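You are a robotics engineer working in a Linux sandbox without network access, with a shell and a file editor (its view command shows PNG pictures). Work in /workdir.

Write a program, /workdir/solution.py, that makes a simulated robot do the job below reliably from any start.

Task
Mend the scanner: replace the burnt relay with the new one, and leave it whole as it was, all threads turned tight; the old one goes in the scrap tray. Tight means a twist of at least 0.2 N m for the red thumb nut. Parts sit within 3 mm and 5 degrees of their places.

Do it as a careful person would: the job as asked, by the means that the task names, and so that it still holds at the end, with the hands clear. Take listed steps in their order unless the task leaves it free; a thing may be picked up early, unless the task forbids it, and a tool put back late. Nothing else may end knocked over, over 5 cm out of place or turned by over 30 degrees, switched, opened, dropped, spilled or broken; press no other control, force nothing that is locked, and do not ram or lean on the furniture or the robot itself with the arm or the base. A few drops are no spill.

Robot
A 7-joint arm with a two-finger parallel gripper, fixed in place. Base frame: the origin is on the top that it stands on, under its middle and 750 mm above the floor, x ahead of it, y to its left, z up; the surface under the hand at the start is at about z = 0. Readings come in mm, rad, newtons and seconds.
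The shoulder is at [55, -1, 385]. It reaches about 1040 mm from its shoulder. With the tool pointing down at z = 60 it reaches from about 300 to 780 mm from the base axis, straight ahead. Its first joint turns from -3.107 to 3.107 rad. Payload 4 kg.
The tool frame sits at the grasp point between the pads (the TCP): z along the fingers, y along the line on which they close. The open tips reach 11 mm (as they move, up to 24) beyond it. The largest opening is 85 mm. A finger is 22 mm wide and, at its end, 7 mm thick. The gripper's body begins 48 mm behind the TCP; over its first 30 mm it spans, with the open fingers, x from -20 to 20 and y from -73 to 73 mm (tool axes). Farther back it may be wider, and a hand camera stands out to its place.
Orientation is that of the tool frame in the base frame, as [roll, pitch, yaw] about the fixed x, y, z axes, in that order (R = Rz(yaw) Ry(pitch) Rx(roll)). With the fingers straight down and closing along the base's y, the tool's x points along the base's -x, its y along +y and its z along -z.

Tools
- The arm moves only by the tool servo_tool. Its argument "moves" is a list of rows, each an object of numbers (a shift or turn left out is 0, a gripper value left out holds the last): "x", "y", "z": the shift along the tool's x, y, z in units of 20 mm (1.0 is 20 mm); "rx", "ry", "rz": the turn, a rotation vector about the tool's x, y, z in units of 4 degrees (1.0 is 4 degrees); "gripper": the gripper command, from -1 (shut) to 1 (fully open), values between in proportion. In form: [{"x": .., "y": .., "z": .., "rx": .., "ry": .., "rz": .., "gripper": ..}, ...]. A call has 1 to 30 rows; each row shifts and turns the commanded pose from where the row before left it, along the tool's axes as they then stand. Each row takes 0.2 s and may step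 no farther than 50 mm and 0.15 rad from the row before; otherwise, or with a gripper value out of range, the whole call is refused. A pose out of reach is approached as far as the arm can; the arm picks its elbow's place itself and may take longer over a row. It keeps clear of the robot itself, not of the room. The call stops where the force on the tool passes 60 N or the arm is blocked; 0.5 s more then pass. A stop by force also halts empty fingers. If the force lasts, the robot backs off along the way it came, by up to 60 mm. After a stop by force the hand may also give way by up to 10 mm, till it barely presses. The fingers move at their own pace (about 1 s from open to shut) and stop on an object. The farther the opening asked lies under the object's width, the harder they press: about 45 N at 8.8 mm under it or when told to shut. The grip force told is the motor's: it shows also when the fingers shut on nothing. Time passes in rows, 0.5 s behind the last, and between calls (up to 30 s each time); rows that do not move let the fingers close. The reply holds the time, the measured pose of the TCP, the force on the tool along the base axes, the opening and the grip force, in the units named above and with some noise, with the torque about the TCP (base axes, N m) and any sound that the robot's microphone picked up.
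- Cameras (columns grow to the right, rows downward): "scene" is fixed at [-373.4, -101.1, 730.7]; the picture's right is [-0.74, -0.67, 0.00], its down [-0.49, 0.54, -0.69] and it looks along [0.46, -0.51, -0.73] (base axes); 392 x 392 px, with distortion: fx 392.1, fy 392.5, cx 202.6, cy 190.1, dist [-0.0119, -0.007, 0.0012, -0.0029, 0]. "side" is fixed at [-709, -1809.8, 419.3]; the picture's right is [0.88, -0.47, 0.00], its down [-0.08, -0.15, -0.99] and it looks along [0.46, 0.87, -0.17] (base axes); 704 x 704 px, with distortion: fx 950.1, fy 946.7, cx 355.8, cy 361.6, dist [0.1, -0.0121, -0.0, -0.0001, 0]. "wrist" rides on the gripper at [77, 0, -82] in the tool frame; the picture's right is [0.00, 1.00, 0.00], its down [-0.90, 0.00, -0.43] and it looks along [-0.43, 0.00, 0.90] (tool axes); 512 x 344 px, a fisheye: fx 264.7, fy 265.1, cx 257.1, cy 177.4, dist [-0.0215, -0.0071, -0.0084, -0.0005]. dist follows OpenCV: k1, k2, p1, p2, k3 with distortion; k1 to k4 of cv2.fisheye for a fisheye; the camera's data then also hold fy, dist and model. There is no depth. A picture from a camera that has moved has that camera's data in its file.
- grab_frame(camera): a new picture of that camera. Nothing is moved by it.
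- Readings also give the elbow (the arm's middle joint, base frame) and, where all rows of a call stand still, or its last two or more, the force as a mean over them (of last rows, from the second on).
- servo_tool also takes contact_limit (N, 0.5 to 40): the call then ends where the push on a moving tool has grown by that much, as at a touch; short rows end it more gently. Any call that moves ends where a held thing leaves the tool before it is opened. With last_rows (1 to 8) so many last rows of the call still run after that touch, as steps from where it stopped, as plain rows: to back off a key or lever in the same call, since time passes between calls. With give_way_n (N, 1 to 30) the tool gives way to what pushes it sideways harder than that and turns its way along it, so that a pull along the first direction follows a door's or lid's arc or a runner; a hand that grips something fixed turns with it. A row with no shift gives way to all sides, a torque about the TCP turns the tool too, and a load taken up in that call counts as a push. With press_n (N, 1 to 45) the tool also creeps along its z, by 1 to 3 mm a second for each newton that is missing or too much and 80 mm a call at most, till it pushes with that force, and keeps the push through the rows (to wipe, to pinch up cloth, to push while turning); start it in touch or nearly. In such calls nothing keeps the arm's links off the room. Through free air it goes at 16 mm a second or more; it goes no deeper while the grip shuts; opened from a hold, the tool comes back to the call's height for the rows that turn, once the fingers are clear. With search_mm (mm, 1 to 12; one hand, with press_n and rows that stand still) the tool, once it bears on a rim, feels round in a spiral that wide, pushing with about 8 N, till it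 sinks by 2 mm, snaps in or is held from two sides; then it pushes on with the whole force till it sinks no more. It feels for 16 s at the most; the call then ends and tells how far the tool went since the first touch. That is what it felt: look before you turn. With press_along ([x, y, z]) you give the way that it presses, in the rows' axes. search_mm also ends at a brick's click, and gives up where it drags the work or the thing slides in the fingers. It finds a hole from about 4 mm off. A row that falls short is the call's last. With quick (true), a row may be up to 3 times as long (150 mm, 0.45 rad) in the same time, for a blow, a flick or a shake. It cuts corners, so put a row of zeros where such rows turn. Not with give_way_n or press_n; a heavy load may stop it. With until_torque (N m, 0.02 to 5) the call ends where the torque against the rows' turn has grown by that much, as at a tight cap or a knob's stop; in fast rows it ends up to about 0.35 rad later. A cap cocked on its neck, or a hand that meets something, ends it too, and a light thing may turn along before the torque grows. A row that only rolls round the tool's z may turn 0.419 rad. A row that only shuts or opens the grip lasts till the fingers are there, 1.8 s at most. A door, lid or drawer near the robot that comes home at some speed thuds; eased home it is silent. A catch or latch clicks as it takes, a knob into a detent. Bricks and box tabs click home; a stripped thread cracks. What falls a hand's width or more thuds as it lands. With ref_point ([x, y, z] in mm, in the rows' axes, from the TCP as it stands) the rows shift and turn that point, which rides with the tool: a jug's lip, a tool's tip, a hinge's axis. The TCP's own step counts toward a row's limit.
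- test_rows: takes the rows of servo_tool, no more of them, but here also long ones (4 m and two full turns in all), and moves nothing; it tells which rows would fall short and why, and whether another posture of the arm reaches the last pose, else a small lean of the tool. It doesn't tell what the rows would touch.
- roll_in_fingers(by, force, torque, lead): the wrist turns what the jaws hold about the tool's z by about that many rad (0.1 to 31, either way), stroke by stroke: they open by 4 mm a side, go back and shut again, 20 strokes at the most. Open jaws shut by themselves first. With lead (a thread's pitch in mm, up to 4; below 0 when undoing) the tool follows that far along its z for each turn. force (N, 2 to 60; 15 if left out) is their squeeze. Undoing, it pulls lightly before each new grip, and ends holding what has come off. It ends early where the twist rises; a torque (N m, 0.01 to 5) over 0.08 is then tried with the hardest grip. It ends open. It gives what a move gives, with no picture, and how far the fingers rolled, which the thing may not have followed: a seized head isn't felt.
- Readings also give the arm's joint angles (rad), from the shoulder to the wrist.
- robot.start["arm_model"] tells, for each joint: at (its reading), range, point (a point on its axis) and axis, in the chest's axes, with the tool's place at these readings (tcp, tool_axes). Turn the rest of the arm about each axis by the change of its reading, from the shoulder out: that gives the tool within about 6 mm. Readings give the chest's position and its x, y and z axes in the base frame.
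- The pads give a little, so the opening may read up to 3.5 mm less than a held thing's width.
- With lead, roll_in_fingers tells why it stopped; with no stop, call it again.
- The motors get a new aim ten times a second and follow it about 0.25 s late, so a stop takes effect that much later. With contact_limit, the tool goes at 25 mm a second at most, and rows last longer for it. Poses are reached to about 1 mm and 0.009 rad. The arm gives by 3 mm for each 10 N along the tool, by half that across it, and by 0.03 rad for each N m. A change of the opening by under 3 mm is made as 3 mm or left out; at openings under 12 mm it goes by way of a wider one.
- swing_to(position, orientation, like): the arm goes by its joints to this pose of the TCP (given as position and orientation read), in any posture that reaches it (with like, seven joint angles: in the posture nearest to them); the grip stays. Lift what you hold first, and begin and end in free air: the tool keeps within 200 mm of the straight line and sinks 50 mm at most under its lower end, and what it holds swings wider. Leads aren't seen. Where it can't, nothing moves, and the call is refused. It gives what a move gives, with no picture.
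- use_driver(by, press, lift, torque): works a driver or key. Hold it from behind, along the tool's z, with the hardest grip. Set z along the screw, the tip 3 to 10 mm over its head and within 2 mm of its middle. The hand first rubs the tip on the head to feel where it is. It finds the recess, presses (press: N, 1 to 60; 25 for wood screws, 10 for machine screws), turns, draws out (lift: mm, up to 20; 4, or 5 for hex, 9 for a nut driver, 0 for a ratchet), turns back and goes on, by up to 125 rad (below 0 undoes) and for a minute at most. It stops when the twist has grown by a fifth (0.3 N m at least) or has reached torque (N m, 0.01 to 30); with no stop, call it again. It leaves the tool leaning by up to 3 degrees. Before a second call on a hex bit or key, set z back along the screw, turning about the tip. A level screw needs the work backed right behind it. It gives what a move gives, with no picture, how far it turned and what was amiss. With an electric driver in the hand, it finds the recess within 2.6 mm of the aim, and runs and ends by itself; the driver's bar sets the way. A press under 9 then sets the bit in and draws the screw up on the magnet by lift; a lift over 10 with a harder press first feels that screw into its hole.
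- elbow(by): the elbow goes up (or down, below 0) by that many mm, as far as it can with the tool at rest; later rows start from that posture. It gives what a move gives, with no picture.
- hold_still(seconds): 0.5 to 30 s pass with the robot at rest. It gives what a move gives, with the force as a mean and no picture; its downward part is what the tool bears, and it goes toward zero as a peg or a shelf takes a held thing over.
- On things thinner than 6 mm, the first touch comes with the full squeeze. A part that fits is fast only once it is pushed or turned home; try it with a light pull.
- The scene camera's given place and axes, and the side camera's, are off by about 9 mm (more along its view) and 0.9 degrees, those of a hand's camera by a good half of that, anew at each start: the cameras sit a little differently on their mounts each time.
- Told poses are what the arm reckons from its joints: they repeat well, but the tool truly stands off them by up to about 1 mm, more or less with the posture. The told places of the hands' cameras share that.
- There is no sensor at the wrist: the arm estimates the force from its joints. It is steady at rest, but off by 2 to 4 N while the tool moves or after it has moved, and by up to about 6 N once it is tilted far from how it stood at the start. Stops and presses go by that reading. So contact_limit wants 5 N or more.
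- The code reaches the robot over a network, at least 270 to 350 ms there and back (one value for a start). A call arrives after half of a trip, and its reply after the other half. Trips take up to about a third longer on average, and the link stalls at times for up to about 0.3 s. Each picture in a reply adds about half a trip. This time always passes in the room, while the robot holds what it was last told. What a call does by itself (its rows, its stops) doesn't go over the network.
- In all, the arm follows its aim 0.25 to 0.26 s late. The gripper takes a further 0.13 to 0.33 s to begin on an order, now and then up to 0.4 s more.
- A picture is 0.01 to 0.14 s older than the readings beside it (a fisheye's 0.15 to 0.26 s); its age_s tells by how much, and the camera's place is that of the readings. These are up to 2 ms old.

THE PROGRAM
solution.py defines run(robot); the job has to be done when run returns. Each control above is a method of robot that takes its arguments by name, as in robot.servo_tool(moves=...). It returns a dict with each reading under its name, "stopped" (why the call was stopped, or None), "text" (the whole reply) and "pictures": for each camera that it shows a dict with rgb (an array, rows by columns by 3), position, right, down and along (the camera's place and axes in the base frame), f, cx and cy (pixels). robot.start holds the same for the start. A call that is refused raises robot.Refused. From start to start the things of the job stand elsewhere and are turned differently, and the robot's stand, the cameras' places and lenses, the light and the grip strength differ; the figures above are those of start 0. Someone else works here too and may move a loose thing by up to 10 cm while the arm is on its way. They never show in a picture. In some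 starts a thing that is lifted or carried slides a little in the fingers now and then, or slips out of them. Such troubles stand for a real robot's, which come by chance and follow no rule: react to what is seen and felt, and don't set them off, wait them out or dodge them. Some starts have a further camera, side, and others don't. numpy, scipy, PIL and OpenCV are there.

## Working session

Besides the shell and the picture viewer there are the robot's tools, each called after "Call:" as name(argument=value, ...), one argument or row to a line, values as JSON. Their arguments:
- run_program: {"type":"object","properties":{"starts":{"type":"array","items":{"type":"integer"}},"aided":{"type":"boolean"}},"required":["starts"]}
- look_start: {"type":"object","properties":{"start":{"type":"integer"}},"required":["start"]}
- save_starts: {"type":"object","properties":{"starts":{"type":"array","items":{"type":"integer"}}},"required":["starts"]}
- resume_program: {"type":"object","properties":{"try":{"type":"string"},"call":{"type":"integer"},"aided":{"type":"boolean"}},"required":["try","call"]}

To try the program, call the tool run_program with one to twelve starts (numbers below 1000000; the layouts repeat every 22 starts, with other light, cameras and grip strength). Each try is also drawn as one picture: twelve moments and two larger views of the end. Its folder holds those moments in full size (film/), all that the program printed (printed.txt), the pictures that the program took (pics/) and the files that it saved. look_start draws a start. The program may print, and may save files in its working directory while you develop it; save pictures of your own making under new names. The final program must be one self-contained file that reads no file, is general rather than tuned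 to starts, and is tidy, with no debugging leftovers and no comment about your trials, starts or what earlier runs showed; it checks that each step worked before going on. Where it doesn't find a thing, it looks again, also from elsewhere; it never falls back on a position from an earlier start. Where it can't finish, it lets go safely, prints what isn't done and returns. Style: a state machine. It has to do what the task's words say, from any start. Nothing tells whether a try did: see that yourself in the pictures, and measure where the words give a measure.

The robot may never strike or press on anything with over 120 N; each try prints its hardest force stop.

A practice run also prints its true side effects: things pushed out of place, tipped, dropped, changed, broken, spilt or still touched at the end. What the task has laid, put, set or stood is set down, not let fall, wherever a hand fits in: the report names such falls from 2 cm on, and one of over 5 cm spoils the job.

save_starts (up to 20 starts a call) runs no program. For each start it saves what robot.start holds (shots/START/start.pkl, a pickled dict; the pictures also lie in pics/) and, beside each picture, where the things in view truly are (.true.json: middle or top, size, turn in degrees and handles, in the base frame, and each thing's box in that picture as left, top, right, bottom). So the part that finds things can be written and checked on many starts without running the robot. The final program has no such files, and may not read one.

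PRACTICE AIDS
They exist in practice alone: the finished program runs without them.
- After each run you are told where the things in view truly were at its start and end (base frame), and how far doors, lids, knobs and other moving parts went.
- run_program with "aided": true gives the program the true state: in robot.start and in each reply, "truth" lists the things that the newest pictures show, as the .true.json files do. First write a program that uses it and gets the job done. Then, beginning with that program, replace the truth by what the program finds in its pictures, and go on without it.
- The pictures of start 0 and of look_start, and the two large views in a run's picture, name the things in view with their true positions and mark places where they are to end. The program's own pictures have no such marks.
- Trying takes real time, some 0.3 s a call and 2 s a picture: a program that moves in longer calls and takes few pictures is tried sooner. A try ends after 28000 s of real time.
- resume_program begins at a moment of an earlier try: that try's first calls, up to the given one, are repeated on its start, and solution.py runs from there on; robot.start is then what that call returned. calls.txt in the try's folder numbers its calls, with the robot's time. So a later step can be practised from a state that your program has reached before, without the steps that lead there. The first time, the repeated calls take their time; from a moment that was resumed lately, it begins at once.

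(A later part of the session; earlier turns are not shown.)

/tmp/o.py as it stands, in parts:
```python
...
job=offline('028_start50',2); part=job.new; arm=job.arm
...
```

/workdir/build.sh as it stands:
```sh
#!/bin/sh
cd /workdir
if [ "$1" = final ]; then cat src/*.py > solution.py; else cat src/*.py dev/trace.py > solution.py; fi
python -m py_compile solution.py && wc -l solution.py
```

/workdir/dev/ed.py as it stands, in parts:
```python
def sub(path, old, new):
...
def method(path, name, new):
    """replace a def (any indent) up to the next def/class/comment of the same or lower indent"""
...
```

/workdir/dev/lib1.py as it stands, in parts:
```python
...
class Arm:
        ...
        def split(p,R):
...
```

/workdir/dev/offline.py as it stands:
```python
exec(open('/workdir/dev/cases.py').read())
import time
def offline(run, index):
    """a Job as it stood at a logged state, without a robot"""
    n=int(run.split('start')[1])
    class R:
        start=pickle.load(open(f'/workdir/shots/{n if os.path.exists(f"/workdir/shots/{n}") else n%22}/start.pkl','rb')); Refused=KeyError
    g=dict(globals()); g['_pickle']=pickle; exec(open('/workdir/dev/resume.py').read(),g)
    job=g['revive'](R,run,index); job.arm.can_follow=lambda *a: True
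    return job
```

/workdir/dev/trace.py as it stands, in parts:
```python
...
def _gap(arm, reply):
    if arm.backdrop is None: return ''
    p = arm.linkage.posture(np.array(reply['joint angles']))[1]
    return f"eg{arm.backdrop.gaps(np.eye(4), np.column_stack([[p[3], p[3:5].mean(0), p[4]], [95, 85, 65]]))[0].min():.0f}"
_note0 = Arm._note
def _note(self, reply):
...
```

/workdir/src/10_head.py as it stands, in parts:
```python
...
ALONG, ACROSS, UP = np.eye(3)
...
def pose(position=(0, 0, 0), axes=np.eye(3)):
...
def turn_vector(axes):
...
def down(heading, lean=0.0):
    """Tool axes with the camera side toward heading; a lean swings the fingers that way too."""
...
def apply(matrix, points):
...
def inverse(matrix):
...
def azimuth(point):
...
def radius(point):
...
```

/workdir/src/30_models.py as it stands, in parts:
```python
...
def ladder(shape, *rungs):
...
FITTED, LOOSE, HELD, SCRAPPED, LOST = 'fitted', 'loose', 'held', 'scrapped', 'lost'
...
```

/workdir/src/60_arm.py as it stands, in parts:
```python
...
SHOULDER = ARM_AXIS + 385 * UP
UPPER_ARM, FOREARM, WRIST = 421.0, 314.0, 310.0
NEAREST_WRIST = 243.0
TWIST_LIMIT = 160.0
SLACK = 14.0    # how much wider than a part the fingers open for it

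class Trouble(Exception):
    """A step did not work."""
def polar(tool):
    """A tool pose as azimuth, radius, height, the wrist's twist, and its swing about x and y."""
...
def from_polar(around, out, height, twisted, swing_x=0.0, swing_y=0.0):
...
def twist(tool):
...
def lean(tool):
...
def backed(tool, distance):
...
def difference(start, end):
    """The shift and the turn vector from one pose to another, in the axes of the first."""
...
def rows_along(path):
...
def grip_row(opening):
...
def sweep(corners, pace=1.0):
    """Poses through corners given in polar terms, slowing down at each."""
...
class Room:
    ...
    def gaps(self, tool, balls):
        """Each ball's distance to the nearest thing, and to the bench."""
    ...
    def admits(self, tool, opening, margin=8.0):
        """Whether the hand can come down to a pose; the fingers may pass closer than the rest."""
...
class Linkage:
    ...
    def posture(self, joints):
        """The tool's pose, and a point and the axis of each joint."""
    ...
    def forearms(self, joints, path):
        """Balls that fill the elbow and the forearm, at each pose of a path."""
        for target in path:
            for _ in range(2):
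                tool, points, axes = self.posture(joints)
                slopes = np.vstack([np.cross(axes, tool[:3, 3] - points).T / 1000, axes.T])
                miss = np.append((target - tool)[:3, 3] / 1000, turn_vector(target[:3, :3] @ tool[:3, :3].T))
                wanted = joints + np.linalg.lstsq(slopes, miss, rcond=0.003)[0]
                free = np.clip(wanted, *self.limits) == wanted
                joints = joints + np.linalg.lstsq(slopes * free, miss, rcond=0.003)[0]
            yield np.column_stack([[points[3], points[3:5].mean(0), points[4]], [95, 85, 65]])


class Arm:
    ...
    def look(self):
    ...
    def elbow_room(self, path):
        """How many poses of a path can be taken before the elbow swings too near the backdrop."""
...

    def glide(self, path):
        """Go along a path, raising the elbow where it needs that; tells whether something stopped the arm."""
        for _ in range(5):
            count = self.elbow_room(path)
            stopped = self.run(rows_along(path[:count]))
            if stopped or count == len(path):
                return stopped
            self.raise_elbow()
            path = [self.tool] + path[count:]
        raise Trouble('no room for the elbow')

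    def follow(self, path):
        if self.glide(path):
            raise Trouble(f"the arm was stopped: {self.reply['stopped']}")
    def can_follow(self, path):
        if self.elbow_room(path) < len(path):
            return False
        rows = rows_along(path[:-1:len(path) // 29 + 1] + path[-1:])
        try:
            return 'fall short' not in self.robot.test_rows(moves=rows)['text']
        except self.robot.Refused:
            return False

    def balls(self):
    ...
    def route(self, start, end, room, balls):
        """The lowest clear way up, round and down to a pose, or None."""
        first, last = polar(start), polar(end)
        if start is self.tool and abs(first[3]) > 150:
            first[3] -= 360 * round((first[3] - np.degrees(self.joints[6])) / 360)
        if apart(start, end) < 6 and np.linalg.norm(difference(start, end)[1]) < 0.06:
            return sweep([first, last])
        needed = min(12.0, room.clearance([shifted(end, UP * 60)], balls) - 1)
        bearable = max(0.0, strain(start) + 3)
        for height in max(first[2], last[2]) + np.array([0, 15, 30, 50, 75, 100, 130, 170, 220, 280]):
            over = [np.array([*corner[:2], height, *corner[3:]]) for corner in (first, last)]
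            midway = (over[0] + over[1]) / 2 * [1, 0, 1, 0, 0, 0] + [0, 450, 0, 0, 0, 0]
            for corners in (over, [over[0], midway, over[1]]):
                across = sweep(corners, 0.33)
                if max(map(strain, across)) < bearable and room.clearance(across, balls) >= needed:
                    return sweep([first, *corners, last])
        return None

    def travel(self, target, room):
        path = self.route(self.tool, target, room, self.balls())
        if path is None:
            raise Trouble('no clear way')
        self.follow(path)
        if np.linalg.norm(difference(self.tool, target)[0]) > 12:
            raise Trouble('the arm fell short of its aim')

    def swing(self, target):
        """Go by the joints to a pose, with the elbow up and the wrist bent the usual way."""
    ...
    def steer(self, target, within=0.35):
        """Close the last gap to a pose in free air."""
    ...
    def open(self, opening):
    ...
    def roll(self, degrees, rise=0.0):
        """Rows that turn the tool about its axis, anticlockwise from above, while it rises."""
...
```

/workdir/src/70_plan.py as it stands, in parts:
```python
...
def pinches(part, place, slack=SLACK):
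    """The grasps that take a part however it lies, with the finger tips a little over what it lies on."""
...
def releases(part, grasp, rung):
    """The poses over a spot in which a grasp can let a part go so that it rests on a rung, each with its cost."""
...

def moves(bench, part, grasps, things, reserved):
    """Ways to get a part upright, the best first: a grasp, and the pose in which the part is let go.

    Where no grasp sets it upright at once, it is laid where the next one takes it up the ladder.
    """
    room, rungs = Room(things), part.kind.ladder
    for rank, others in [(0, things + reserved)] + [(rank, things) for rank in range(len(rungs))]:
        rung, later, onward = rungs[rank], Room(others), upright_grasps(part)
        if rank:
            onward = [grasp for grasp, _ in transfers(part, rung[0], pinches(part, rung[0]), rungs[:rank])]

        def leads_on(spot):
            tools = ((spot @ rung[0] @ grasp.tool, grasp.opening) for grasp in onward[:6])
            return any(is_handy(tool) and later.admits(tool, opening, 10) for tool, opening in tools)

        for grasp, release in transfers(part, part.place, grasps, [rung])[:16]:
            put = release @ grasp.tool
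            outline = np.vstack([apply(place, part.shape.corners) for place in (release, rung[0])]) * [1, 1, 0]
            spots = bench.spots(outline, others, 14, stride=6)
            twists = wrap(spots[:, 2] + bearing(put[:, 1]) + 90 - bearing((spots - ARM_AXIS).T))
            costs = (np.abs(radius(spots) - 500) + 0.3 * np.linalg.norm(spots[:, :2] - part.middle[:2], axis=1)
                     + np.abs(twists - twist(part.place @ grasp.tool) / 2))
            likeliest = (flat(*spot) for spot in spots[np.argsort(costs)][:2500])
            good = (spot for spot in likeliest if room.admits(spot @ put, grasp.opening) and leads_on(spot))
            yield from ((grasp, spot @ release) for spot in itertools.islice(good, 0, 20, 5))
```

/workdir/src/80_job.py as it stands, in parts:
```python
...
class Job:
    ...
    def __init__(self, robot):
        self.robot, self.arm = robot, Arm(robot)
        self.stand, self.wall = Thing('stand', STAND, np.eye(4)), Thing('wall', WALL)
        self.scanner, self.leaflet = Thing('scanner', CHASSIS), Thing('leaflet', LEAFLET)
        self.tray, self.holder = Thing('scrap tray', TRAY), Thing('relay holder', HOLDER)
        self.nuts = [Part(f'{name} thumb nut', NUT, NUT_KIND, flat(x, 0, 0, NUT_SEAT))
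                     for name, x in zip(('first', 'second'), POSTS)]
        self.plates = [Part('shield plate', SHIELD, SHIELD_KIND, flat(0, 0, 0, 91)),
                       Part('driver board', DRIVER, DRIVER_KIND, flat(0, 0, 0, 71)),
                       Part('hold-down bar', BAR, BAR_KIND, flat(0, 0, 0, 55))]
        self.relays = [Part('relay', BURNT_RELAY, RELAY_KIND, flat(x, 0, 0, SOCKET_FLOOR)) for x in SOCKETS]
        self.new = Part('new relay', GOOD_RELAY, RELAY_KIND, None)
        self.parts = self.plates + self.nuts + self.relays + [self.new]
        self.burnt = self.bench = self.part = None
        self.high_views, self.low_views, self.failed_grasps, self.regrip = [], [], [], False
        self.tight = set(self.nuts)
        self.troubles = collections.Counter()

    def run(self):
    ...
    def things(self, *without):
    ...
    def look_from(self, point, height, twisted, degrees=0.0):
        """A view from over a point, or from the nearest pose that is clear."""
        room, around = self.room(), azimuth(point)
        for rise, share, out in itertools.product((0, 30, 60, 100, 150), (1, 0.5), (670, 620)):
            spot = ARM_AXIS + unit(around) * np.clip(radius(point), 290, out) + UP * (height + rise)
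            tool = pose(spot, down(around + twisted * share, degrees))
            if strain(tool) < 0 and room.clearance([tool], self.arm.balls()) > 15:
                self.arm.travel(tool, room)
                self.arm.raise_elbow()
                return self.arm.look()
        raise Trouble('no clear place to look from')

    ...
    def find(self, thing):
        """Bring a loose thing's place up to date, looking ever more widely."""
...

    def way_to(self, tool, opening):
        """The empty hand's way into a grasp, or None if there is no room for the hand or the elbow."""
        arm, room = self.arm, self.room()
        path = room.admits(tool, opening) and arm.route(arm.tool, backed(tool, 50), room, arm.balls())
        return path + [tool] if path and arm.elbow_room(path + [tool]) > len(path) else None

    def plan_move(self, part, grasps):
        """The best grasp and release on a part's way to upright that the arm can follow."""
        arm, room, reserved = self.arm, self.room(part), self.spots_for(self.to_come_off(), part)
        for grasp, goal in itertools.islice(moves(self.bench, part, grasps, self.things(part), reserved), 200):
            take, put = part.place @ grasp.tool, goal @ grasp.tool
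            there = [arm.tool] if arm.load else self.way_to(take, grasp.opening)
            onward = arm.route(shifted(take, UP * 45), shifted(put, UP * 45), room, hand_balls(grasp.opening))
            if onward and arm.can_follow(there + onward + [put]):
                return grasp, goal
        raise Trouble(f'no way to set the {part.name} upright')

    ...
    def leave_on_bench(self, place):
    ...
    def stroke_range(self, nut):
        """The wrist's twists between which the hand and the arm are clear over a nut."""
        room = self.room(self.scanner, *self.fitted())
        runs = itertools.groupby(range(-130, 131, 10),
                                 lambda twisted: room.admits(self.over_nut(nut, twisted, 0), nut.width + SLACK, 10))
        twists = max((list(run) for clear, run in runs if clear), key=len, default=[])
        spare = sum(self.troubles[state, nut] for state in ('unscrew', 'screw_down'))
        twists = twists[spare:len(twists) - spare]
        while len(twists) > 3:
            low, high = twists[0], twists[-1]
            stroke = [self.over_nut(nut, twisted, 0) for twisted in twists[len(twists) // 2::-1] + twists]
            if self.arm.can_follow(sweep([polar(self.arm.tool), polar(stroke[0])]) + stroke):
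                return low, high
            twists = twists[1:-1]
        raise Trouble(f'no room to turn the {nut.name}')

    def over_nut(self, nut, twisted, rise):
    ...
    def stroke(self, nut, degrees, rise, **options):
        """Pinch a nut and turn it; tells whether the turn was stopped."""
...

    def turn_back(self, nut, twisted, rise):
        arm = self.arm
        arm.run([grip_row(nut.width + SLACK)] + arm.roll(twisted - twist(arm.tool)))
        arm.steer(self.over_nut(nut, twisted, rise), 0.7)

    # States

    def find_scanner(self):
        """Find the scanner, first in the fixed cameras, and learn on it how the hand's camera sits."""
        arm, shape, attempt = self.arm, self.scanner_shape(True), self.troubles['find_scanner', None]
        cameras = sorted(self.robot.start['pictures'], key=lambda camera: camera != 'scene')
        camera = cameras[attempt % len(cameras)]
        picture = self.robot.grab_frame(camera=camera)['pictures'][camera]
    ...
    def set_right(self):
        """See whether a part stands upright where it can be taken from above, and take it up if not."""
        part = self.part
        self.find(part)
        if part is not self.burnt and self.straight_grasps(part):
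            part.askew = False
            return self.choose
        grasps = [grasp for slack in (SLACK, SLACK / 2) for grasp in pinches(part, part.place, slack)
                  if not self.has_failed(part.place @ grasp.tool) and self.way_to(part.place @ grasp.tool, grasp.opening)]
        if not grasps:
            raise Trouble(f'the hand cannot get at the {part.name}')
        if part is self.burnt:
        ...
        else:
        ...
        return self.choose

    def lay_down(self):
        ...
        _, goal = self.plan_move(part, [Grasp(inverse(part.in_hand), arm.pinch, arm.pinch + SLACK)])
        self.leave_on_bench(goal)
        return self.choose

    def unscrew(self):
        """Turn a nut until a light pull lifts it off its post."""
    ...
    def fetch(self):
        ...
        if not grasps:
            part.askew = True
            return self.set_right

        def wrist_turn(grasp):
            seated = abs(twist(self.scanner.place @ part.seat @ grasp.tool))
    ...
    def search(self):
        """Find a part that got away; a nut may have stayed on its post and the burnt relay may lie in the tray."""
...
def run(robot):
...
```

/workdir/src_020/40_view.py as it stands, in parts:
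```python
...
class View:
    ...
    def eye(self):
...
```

```bash
cd /workdir && cat >> /tmp/o.py <<'EOF'
print('----')
room=job.room()
for g in al:
    T=part.place@g.tool; r=[round(c) for c,_ in releases(part,g,part.kind.ladder[0])]
    if r and g.opening>g.width+10 and room.admits(T,g.opening):
        path=arm.route(arm.tool,backed(T,50),room,arm.balls())
        print(round(lean(T)),T[:3,2],apply(inverse(job.leaflet.place),apply(T,-UP*WRIST)),path and len(path))
        if path: print(np.array([arm.backdrop.gaps(np.eye(4), b)[0] for b in arm.linkage.forearms(arm.joints,path+[T])]).round().T)
print(vec(job.leaflet.place), apply(inverse(job.leaflet.place),SHOULDER))
EOF
python /tmp/o.py 2>&1 | sed -n '/----/,$p'; sed -n 24,80p runs/028_start51/log.txt | grep -v 'pic ' | cut -c1-150 | grep -E 'locate|==|take|can_f|let_go'
```

```text
----
38 [ 0.43 -0.44 -0.79] [  31.52 -102.72  271.46] 37
[[343. 339. 330. 318. 306. 293. 281. 269. 256. 244. 231. 219. 206. 193. 181. 168. 156. 143. 131. 118. 106.  94.  82.  70.  59.  48.  37.  26.  16.   6.  -3. -12. -18.
  -20. -20. -18. -18. -12.]
 [289. 289. 289. 290. 290. 289. 288. 287. 286. 284. 277. 267. 257. 247. 237. 227. 218. 208. 198. 188. 178. 169. 160. 150. 141. 132. 124. 115. 107.  97.  85.  74.  66.
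   62.  60.  55.  53.  37.]
 [296. 294. 289. 281. 274. 266. 259. 251. 244. 236. 229. 221. 214. 207. 204. 201. 197. 194. 190. 186. 181. 176. 171. 166. 160. 154. 148. 142. 135. 128. 121. 114. 108.
  105.  99.  86.  83.  85.]]
45 [ 0.49 -0.51 -0.71] [ 32.55 -73.17 245.49] 37
[[343. 338. 329. 315. 301. 287. 273. 259. 245. 231. 216. 202. 188. 173. 159. 145. 130. 116. 102.  88.  75.  61.  48.  35.  23.  11.  -1. -12. -22. -32. -40. -48. -53.
  -55. -55. -54. -53. -49.]
 [289. 289. 289. 290. 290. 289. 288. 287. 285. 275. 264. 252. 241. 229. 218. 206. 195. 183. 172. 161. 150. 139. 129. 119. 109.  99.  89.  75.  62.  49.  36.  23.  15.
   11.   8.   3.   0. -17.]
 [296. 293. 287. 278. 270. 261. 252. 243. 234. 225. 216. 209. 206. 202. 198. 194. 190. 185. 180. 174. 168. 162. 155. 148. 141. 133. 125. 117. 108.  99.  90.  81.  74.
   70.  63.  51.  51.  54.]]
[304.61 343.72   0.     0.     0.    46.39] [-417.59  -59.97  385.  ]
== set_right new relay
    locate GOOD_RELAY spot<look_closely<find q0.89 at [615.93 329.26   8.87 -49.63  88.96  24.36]
    can_follow plan_move<set_right True
  106 take<pick_up<set_right [621.4 347.5  29. ] tw-137 ln0.7 F[0.3, -0.9, -1.2] Tz0.1 op28.0 g48.1 q3=0.29 q6=0.98 eg198 
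== lay_down new relay
    can_follow plan_move<lay_down True
  117 open<let_go<leave_on_bench [515.8 199.9  28.9] tw-68 ln0.7 F[-1.4, -1.6, 0.4] Tz0.0 op42.8 g0.1 q3=0.01 q6=0.48 eg255 
== set_right new relay
    locate GOOD_RELAY spot<look_closely<find q0.84 at [531.1  186.59   9.06 -33.49  89.6  102.2 ]
    can_follow plan_move<set_right True
  185 take<pick_up<set_right [517.3 199.8  25.7] tw-68 ln0.2 F[-0.4, 0.2, -0.4] Tz-0.1 op28.0 g48.1 q3=0.50 q6=0.62 eg202 
== lay_down new relay
    can_follow plan_move<lay_down True
```

```bash
cd /workdir && grep -n -B14 -A3 -E 'F\[[^]]*(-?[4-9][0-9]\.[0-9])' runs/025_start17/log.txt | grep -v 'pic ' | cut -c1-210 | head -50; echo; grep -v 'pic ' runs/026_start17/log.txt | cut -c1-170 | grep -E 'raise|==|!!|eg-?[0-9]{1,2} ' | head -40
```

```text
(no output)
```

```bash
cd /workdir && for r in runs/02[78]_*; do python - "$r" <<'EOF'
import sys,re
r=sys.argv[1]; L=open(r+'/log.txt').read().split('\n')
eg=[int(m.group(1)) for l in L if (m:=re.search(r' eg(-?\d+)',l))]
ra=[l for l in L if 'raise_elbow<' in l and 'raise_elbow<look_from' not in l]
q=[abs(float(re.search(r'q3=(-?[\d.]+)',l).group(1))) for l in L if 'raise_elbow<' in l]
print(r,min(eg) if eg else None,len(ra),len(q),max(q) if q else 0)
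EOF
done
```

```text
runs/027_start10 65 0 12 0.41
runs/027_start12 78 1 10 0.45
runs/027_start15 52 0 53 0.43
runs/027_start17 59 0 13 0.38
runs/027_start21 152 0 11 0.35
runs/027_start9 160 0 7 0.38
runs/028_start15 19 0 17 0.46
runs/028_start44 128 0 8 0.38
runs/028_start45 292 0 2 0.46
runs/028_start47 77 0 14 0.41
runs/028_start48 93 0 15 0.41
runs/028_start49 72 0 9 0.47
runs/028_start50 195 0 157 0.38
runs/028_start51 158 0 154 0.47
```

```bash
cd /workdir && grep -n -i -E '97|hardest|lean|ram' runs/025_start17/printed.txt | head; grep -n -E '^!!|^==' runs/025_start17/log.txt | head -60 | tr '\n' ';'; echo; ls runs/026_start17; cat runs/026_start17/printed.txt | cut -c1-200 | head -30; grep -n -E ' eg(-[0-9]+|[0-9]|[0-4][0-9]) ' runs/028_start15/log.txt | cut -c1-200
```

```text
22:== set_right new relay;34:!! set_right: the arm was stopped: stopped in row 17: the arm was blocked (forearm on something outside); the commanded pose is now the measured one;36:== unwind new relay;41:== set_right new relay;53:!! set_right: the arm was stopped: stopped in row 20: the arm was blocked (forearm on something outside); the commanded pose is now the measured one;55:== unwind new relay;60:== set_right new relay;82:== lay_down new relay;85:!! lay_down: the new relay slipped out of the fingers;88:== search new relay;98:== unwind new relay;103:== set_right new relay;124:== lay_down new relay;133:== set_right new relay;155:== lay_down new relay;162:!! lay_down: the new relay is not borne at the height of the bench;164:== lay_down new relay;174:== set_right new relay;195:== lay_down new relay;204:== set_right new relay;214:== unscrew first thumb nut;254:== park first thumb nut;263:== unscrew second thumb nut;305:== park second thumb nut;313:== lift_off shield plate;325:== park shield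 plate;333:== lift_off driver board;348:== park driver board;356:== lift_off hold-down bar;367:== park hold-down bar;376:== tell_burnt None;383:== lift_off burnt relay;395:== scrap burnt relay;407:== fetch new relay;424:== mount new relay;455:== fetch hold-down bar;471:== mount hold-down bar;504:== fetch driver board;520:== mount driver board;550:== fetch shield plate;566:== mount shield plate;594:== fetch first thumb nut;610:== mount first thumb nut;677:== fetch second thumb nut;692:== mount second thumb nut;758:== inspect None;
calls.txt
film
film.png
ik.pkl
log.txt
pics
printed.txt
solution.py
4 [-1.995, 1.155, 0.318, 0.686, -0.028, 1.827, -1.005] [-103.8, -349.1, 553.0] -> [-1.997, 1.154, 0.318, 0.688, -0.028, 1.826, -1.005] [-104.9, -348.9, 553.0] 1.1999999999999993
9 [-2.215, 0.976, 0.916, 1.395, -0.789, 1.166, -1.351] [-157.0, -276.0, 616.9] -> [-2.454, 0.843, 0.41, 1.384, -0.36, 0.993, -1.641] [-187.9, -196.0, 662.8] 2.1000000000000014
14 [-3.028, 0.759, -0.058, 1.408, -0.443, 1.278, 1.934] [-228.1, -27.1, 690.0] -> [-3.028, 0.759, -0.058, 1.407, -0.443, 1.279, 1.934] [-228.1, -27.1, 690.0] 1.2000000000000028
19 [-1.906, 0.864, 0.885, 1.796, -0.41, 0.951, -0.822] [-54.0, -302.0, 655.2] -> [-2.253, 0.714, 0.302, 1.782, 0.098, 0.887, -1.307] [-118.9, -211.1, 702.0] 2.1999999999999886
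24 [-1.593, 1.082, 1.353, 1.515, -1.066, 1.403, -1.138] [41.2, -374.1, 576.9] -> [-2.072, 0.719, 0.278, 1.492, -0.225, 0.96, -1.733] [-79.0, -241.2, 699.9] 3.0999999999999943
29 [-2.267, 0.714, 0.297, 1.897, 0.778, -0.016, 1.314] [-122.1, -209.0, 702.0] -> [-2.274, 0.712, 0.29, 1.897, 0.784, -0.019, 1.319] [-122.9, -206.9, 701.9] 1.200000000000017
34 [-2.698, 0.918, 0.304, 1.243, -0.3, 1.494, 0.166] [-245.1, -139.0, 639.0] -> [-2.698, 0.918, 0.302, 1.243, -0.298, 1.494, 0.166] [-245.1, -139.0, 639.0] 1.200000000000017
39 [-2.751, 0.674, -0.073, 1.716, 0.059, 0.747, 0.942] [-185.2, -95.0, 714.1] -> [-2.751, 0.675, -0.073, 1.716, 0.061, 0.749, 0.941] [-185.0, -95.0, 713.0] 1.3000000000000114
44 [-2.92, 0.833, 0.36, 1.477, -0.742, 1.477, -0.787] [-246.1, -63.2, 667.0] -> [-3.019, 0.817, 0.185, 1.471, -0.648, 1.414, -0.864] [-245.8, -31.8, 672.0] 1.700000000000017
49 [-1.932, 0.827, 0.565, 1.883, 0.452, 0.613, -0.164] [-56.0, -290.2, 666.9] -> [-2.112, 0.778, 0.29, 1.874, 0.737, 0.714, -0.415] [-97.9, -251.0, 683.0] 1.8999999999999773
54 [-2.295, 0.881, 0.417, 1.354, -0.389, 0.986, -0.23] [-161.1, -240.8, 650.1] -> [-2.391, 0.864, 0.236, 1.349, -0.227, 0.956, -0.353] [-178.3, -214.9, 656.9] 1.6000000000000227
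59 [-2.368, 0.616, 0.089, 1.655, -0.15, 1.278, 1.691] [-118.0, -166.2, 728.2] -> [-2.368, 0.618, 0.091, 1.655, -0.152, 1.278, 1.689] [-118.1, -167.0, 727.9] 1.2000000000000455
153:  391 turn_back<unscrew [201.1 362.3 126.1] tw-130 ln0.0 F[0.5, -1.4, -0.9] Tz-0.14 op40.2 g0.0 q3=0.81 q6=0.70 eg47 
156:  402 turn_back<unscrew [200.6 362.5 127.3] tw-131 ln0.4 F[1.7, -2.3, 0.1] Tz-0.12 op40.9 g0.0 q3=0.81 q6=0.69 eg46 
157:  403 steer<turn_back<unscrew [200.7 362.  126.6] tw-130 ln0.3 F[0.8, -1.6, 0.8] Tz-0.12 op40.9 g0.2 q3=0.81 q6=0.70 eg46 
634:  1205 stroke<screw_down [200.4 363.1 122.7] tw-131 ln0.1 F[0.0, -1.0, 0.8] Tz-0.09 op26.2 g38.8 q3=0.83 q6=0.71 eg41 
638:  1217 stroke<screw_down [200.5 362.8 122.7] tw-130 ln0.4 F[0.3, -1.0, 0.3] Tz-0.08 op24.8 g43.1 q3=0.85 q6=0.72 eg40 
640:  1226 stroke<screw_down [200.6 362.8 122.5] tw-130 ln0.4 F[-1.0, -1.6, 1.4] Tz0.01 op25.5 g38.8 q3=0.90 q6=0.76 eg30 
643:  1237 stroke<screw_down [200.3 363.  122.8] tw-130 ln0.3 F[3.3, -2.2, 1.1] Tz0.01 op26.2 g39.5 q3=0.95 q6=0.79 eg19 
645:  1246 stroke<screw_down [200.7 362.4 122. ] tw-130 ln0.4 F[2.5, -3.6, 2.5] Tz0.06 op26.2 g40.7 q3=0.95 q6=0.80 eg20 
649:  1258 stroke<screw_down [200.7 362.5 123.4] tw-130 ln0.5 F[-0.6, -2.6, 1.7] Tz-0.02 op24.8 g43.2 q3=0.94 q6=0.79 eg22 
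652:  1270 stroke<screw_down [200.7 362.7 122.9] tw-131 ln0.3 F[3.2, -1.2, -0.6] Tz-0.02 op25.5 g39.5 q3=0.89 q6=0.76 eg32 
655:  1282 stroke<screw_down [200.5 362.7 122.8] tw-131 ln0.1 F[1.2, -3.5, 5.2] Tz0.11 op26.2 g43.9 q3=0.95 q6=0.79 eg19 
```

```bash
cd /workdir && sed -n '22,60p' runs/025_start17/log.txt | grep -v 'pic ' | cut -c1-260; cat runs/025_start17/printed.txt | cut -c1-200 | head; grep -c . runs/025_start17/calls.txt; sed -n 20,26p runs/025_start17/calls.txt | cut -c1-200
```

```text
== set_right new relay
  44 look_from<look_closely<find [ 190.3 -384.1  106.4] tw135 ln0.4 F[0.5, -0.6, 1.9] Tz0.05 op85.1 g0.0 q3=-1.134 
  48 look_from<look_closely<find [ 209.2 -468.6  105.9] tw45 ln0.1 F[1.1, 1.3, 1.6] Tz0.08 op85.1 g0.0 q3=-0.892 
  52 look_from<look_closely<find [ 126.6 -486.1  105.7] tw-45 ln0.0 F[1.4, 0.3, 1.2] Tz0.07 op85.1 g0.0 q3=-0.517 
  57 look_from<look_closely<find [ 107.3 -403.5  105.7] tw-135 ln0.5 F[-1.1, 0.1, 1.9] Tz0.03 op85.1 g0.0 q3=-0.099 
    locate GOOD_RELAY spot<look_closely<find q0.89 at [ 147.5  -451.74    8.71  -36.39   89.46   18.96]
    can_follow plan_move<set_right True
  92 reach_for<pick_up<set_right [ 149.7 -428.1  110.9] tw-66 ln35.8 F[1.0, 0.5, 0.9] Tz-0.08 op85.1 g0.0 q3=0.833 the forearm leant on something, up to 96 N | hardest press of base, trunk or arm so far: 96 N | stopped in row 17: the arm was blocked (forearm o
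!! set_right: the arm was stopped: stopped in row 17: the arm was blocked (forearm on something outside); the commanded pose is now the measured one
  94 feel<draw_up<back_off [ 148.7 -428.   129.6] tw-66 ln35.8 F[1.2, 0.7, 0.7] Tz-0.17 op85.1 g0.1 q3=0.834 the forearm leant on something, up to 7 N | hardest press of base, trunk or arm so far: 96 N
== unwind new relay
  95 unwind [ 148.6 -427.4  181. ] tw-66 ln35.6 F[1.7, 1.1, 1.4] Tz-0.11 op85.1 g0.0 q3=0.819 hardest press of base, trunk or arm so far: 96 N
  97 unwind [ 149.2 -428.3  180.4] tw-4 ln35.8 F[1.7, 1.0, 0.2] Tz-0.06 op85.1 g0.1 q3=0.668 hardest press of base, trunk or arm so far: 96 N
  98 unwind [ 147.8 -426.5  299.9] tw-5 ln35.9 F[1.5, 0.9, 0.7] Tz-0.2 op85.1 g0.2 q3=0.4 hardest press of base, trunk or arm so far: 96 N
  103 swing<unwind [  27.2 -428.7  340.2] tw0 ln0.1 F[-0.2, 0.0, 0.3] Tz0.0 op85.1 g0.0 q3=0.051 hardest press of base, trunk or arm so far: 96 N
== set_right new relay
  110 look_from<look_closely<find [ 190.6 -385.9  105.5] tw135 ln0.2 F[0.3, 0.7, 1.6] Tz0.1 op85.1 g0.1 q3=-0.36 hardest press of base, trunk or arm so far: 96 N
  114 look_from<look_closely<find [ 208.6 -468.9  106.9] tw45 ln0.3 F[0.4, -0.2, 1.6] Tz-0.05 op85.1 g0.0 q3=0.019 hardest press of base, trunk or arm so far: 96 N
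  119 look_from<look_closely<find [ 126.2 -486.3  106. ] tw-45 ln0.1 F[1.8, 0.1, 2.0] Tz-0.08 op85.1 g0.1 q3=0.445 hardest press of base, trunk or arm so far: 96 N
  123 look_from<look_closely<find [ 108.  -404.2  105.9] tw-135 ln0.1 F[1.9, -1.4, 1.3] Tz0.11 op85.1 g0.1 q3=0.787 hardest press of base, trunk or arm so far: 96 N
    locate GOOD_RELAY spot<look_closely<find q0.90 at [ 147.31 -451.35    8.5     3.81  -88.98 -128.2 ]
    can_follow plan_move<set_right True
  160 reach_for<pick_up<set_right [ 139.4 -432.2  112.7] tw-54 ln41.2 F[1.3, -0.1, 1.2] Tz-0.01 op85.1 g0.0 q3=0.681 the forearm leant on something, up to 97 N | hardest press of base, trunk or arm so far: 97 N | stopped in row 20: the arm was blocked (forearm
!! set_right: the arm was stopped: stopped in row 20: the arm was blocked (forearm on something outside); the commanded pose is now the measured one
  162 feel<draw_up<back_off [ 140.1 -432.3  132.5] tw-54 ln41.1 F[1.0, 1.4, -0.2] Tz0.01 op85.1 g0.0 q3=0.757 hardest press of base, trunk or arm so far: 97 N
== unwind new relay
  163 unwind [ 140.1 -431.8  180.7] tw-54 ln41.1 F[1.7, 0.3, 1.1] Tz-0.19 op85.1 g0.0 q3=0.979 hardest press of base, trunk or arm so far: 97 N
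  164 unwind [ 139.5 -431.8  180.2] tw-37 ln41.1 F[0.9, 1.9, 1.2] Tz-0.03 op85.1 g0.1 q3=0.972 hardest press of base, trunk or arm so far: 97 N
  166 unwind [ 139.6 -431.8  300.4] tw-37 ln41.0 F[0.3, 0.7, 0.3] Tz-0.08 op85.1 g0.0 q3=1.466 hardest press of base, trunk or arm so far: 97 N
  171 swing<unwind [  27.5 -428.1  339.8] tw-0 ln0.3 F[0.8, -0.1, 0.0] Tz-0.07 op85.1 g0.1 q3=0.035 hardest press of base, trunk or arm so far: 97 N
== set_right new relay
set_right: the arm was stopped: stopped in row 17: the arm was blocked (forearm on something outside); the commanded pose is now the measured one
set_right: the arm was stopped: stopped in row 20: the arm was blocked (forearm on something outside); the commanded pose is now the measured one
lay_down: the new relay slipped out of the fingers
lay_down: the new relay is not borne at the height of the bench
Done: the new relay is in, the scanner is closed and the burnt relay is in the scrap tray.
580
20 56.8 s servo_tool
21 57.2 s grab_frame
22 87.7 s test_rows
23 92.0 s servo_tool
24 93.8 s servo_tool
25 95.1 s servo_tool
26 96.6 s servo_tool
```

```bash
cd /workdir && cat > /tmp/o.py <<'EOF'
exec(open('/workdir/dev/offline.py').read())
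job=offline('025_start17',0); arm=job.arm
def ik(T,q3):
    q=np.array([np.radians(azimuth(T[:3,3])),0.7,0,1.6,0,0.9,0.]); 
    for k in range(200):
        q[2]=q3*min(1,k/100)
        tool, points, axes = arm.linkage.posture(q)
        slopes = np.vstack([np.cross(axes, tool[:3, 3] - points).T / 1000, axes.T]); slopes[:,2]=0
        miss = np.append((T - tool)[:3, 3] / 1000, turn_vector(T[:3, :3] @ tool[:3, :3].T))
        q=q+0.3*np.linalg.lstsq(slopes, miss, rcond=0.003)[0]
    return q,points
for p,tw,ln,q3 in (([149.7,-428.1,110.9],-66,35.8,0.833),([139.4,-432.2,112.7],-54,41.2,0.681)):
    for s in (1,-1):
        p=np.array(p); T=pose(p,down(azimuth(p)+tw,s*ln))
        q,pts=ik(T,q3); print(s,q,apply(inverse(job.leaflet.place),pts[[1,3,4,5]])[:,1], pts[[3,4,5],2])
print(np.linalg.norm(np.diff(pts,axis=0),axis=1))
EOF
python /tmp/o.py
```

```text
1 [-0.38  1.02  0.83  2.04 -0.2   0.3  -1.41] [-170.67  162.93  101.12   67.84] [601.64 441.54 362.03]
-1 [-1.22  1.14  0.83  1.54 -1.07  1.55 -0.09] [-173.76  -44.31 -162.91 -225.44] [554.97 425.57 361.93]
1 [-0.44  0.98  0.68  2.17  1.29  0.17 -2.77] [-170.92  147.88   85.45   51.49] [615.18 435.42 345.67]
-1 [-1.34  1.18  0.68  1.34 -0.9   1.63 -0.09] [-173.94  -84.2  -178.9  -229.5 ] [541.51 410.39 345.57]
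[128.41 210.53 210.42 208.51 105.96 167.5 ]
```

```bash
cd /workdir && python - <<'EOF'
exec(open('/workdir/dev/ed.py').read())
sub('60_arm.py', "            yield np.column_stack([[points[3], points[3:5].mean(0), points[4]], [95, 85, 65]])",
                 "            yield np.column_stack([[points[3], points[3:5].mean(0)], [95, 85]])")
method('60_arm.py', 'raise_elbow', '''
    def raise_elbow(self, tolerance=0.45):
        if abs(self.joints[2]) > tolerance:
            self._note(self.robot.elbow(by=300))

    def elbow_gaps(self, path):
        """The room between the elbow and the backdrop at each pose of a path."""
        if self.backdrop is None:
            return [np.inf] * len(path)
        return [self.backdrop.gaps(np.eye(4), balls)[0].min() for balls in self.linkage.forearms(self.joints, path)]

    @property
    def cramped(self):
        return self.elbow_gaps([self.tool])[0] < ELBOW_ROOM + 8
''')
method('60_arm.py', 'elbow_room', None)
method('60_arm.py', 'glide', '''
    def glide(self, path):
        """Go along a path, raising the elbow where it needs that; tells whether something stopped the arm."""
        for _ in range(6):
            gaps = self.elbow_gaps(path)
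            count = next((count for count, gap in enumerate(gaps) if gap < min(ELBOW_ROOM, gaps[0] - 4)), len(path))
            stopped = self.run(rows_along(path[:count]))
            if stopped or count == len(path):
                return stopped
            self.raise_elbow(0)
            path = [self.tool] + path[count:]
        raise Trouble('no room for the elbow')
''')
sub('60_arm.py', """        if self.elbow_room(path) < len(path):
            return False
        rows = rows_along(path[:-1""", """        rows = rows_along(path[:-1""")
sub('60_arm.py', "TWIST_LIMIT = 160.0\n", "ELBOW_ROOM = 30.0\nTWIST_LIMIT = 160.0\n")
sub('60_arm.py', """        for height in max(first[2], last[2]) + np.array([0, 15, 30, 50, 75, 100, 130, 170, 220, 280]):
            over = [np.array([*corner[:2], height, *corner[3:]]) for corner in (first, last)]
""", """        low, high = sorted((first[2], last[2]))
        for height in [*high + np.array([0, 15, 30, 50, 75, 100, 130, 170, 220, 280]), *np.arange(high - 30, low, -30)]:
            over = [np.array([*corner[:2], max(height, corner[2]), *corner[3:]]) for corner in (first, last)]
""")
sub('60_arm.py', '''"""The lowest clear way up, round and down to a pose, or None."""''', '''"""The lowest clear way up, round and down to a pose, else a sloping one, else None."""''')
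sub('60_arm.py', """            raise Trouble('the arm fell short of its aim')
""", """            raise Trouble('the arm fell short of its aim')
        self.raise_elbow()
""")
sub('80_job.py', """                self.arm.raise_elbow()
                return self.arm.look()""", """                return self.arm.look()""")
method('80_job.py', 'way_to', '''
    def way_to(self, tool, opening):
        """The empty hand's way into a grasp, or None if there is no room for it."""
        arm, room = self.arm, self.room()
        path = room.admits(tool, opening) and arm.route(arm.tool, backed(tool, 50), room, arm.balls())
        return path + [tool] if path else None
''')
sub('80_job.py', """            if self.arm.can_follow(sweep([polar(self.arm.tool), polar(stroke[0])]) + stroke):
                return low, high""", """            approach = sweep([polar(self.arm.tool), polar(stroke[0])])
            gaps = self.arm.elbow_gaps(approach + stroke)[len(approach):]
            if min(gaps) > ELBOW_ROOM and self.arm.can_follow(approach + stroke):
                return low, high""")
method('80_job.py', 'turn_back', '''
    def turn_back(self, nut, twisted, rise):
        """Let go of a nut and bring the open fingers to the start of the next stroke."""
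        arm = self.arm
        if arm.cramped:
            arm.open(nut.width + SLACK)
            arm.raise_elbow()
        arm.run([grip_row(nut.width + SLACK)] + arm.roll(twisted - twist(arm.tool)))
        if arm.cramped:
            arm.raise_elbow()
        arm.steer(self.over_nut(nut, twisted, rise), 0.7)
''')
sub('70_plan.py', "def moves(bench, part, grasps, things, reserved):", "def moves(bench, part, grasps, things, reserved, tried):")
sub('70_plan.py', """    Where no grasp sets it upright at once, it is laid where the next one takes it up the ladder.
""", """    Where no grasp sets it upright at once, it is laid where the next one takes it up the ladder, and not
    the way in which that has been tried before.
""")
sub('70_plan.py', """        def leads_on(spot):
            tools""", """        def leads_on(spot, goal):
            if rank and any(np.linalg.norm(difference(before, goal)[1]) < 0.45 for before in tried):
                return False
            tools""")
sub('70_plan.py', """            good = (spot for spot in likeliest if room.admits(spot @ put, grasp.opening) and leads_on(spot))
""", """            good = (spot for spot in likeliest
                    if room.admits(spot @ put, grasp.opening) and leads_on(spot, spot @ release))
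""")
sub('80_job.py', """        for grasp, goal in itertools.islice(moves(self.bench, part, grasps, self.things(part), reserved), 200):
""", """        options = moves(self.bench, part, grasps, self.things(part), reserved, self.laid_askew)
        for grasp, goal in itertools.islice(options, 200):
""")
sub('80_job.py', """        self.leave_on_bench(goal)
        return self.choose
""", """        self.leave_on_bench(goal)
        self.laid_askew.append(goal)
        return self.choose
""")
sub('80_job.py', """            part.askew = False
            return self.choose
""", """            part.askew, self.laid_askew = False, []
            return self.choose
""")
sub('80_job.py', """        self.high_views, self.low_views, self.failed_grasps, self.regrip = [], [], [], False
        self.tight = set(self.nuts)
""", """        self.high_views, self.low_views, self.failed_grasps, self.laid_askew = [], [], [], []
        self.tight, self.regrip = set(self.nuts), False
""")
sub('80_job.py', """        part.askew = True
        self.find(part)
        part.where = LOOSE
""", """        part.askew, self.laid_askew = True, []
        self.find(part)
        part.where = LOOSE
""")
EOF
sed -i 's/np.column_stack(\[\[p\[3\], p\[3:5\].mean(0), p\[4\]\], \[95, 85, 65\]\])/np.column_stack([[p[3], p[3:5].mean(0)], [95, 85]])/' dev/trace.py
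grep -n "elbow_room" src/*.py dev/*.py; cat > /tmp/o.py <<'EOF'
exec(open('/workdir/dev/offline.py').read())
job=offline('028_start50',2); part=job.new; arm=job.arm
arm.tool=from_polar(azimuth(np.array([486.4,181.5])),radius(np.array([486.4,181.5])),106,135)
arm.joints=np.array([0.35,0.79,-0.08,1.8,0.11,0.56,2.26]); arm.opening=42.8
t=time.time()
grasps=[g for s in (SLACK,SLACK/2) for g in pinches(part,part.place,s) if job.way_to(part.place@g.tool,g.opening)]
g,goal=job.plan_move(part,grasps); take,put=part.place@g.tool,goal@g.tool
print(vec(goal),lean(take),twist(take),lean(put),twist(put),time.time()-t)
job=offline('028_start45',1); arm=job.arm
arm.tool=pose([18.2,327.2,335.1],down(azimuth(np.array([18.2,327.2]))+30,15))
T=from_polar(azimuth(job.new.middle),670,106,135); p=arm.route(arm.tool,T,job.room(),arm.balls()); print(np.array([polar(x)[:4] for x in p]).round().T)
EOF
python /tmp/o.py
```

```text
[588.   128.     0.     0.     0.   134.39] 45.00000000000001 -64.30481608833682 44.99999999999998 -57.605251672531466 6.710734844207764
[[ 97.  97.  96.  94.  93.  91.  90.  88.  87.  85.  83.  82.  80.  79.  78.  77.  77.  77.  77.  77.  77.  77.  77.]
 [330. 339. 357. 383. 409. 435. 461. 487. 513. 539. 565. 591. 617. 643. 661. 670. 670. 670. 670. 670. 670. 670. 670.]
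 [335. 334. 333. 330. 328. 326. 324. 321. 319. 317. 314. 312. 310. 308. 306. 305. 291. 264. 225. 186. 147. 120. 106.]
 [ 30.  33.  38.  46.  54.  62.  70.  78.  87.  95. 103. 111. 119. 127. 132. 135. 135. 135. 135. 135. 135. 135. 135.]]
```

```bash
cd /workdir && ./build.sh
```

```text
1980 solution.py
```

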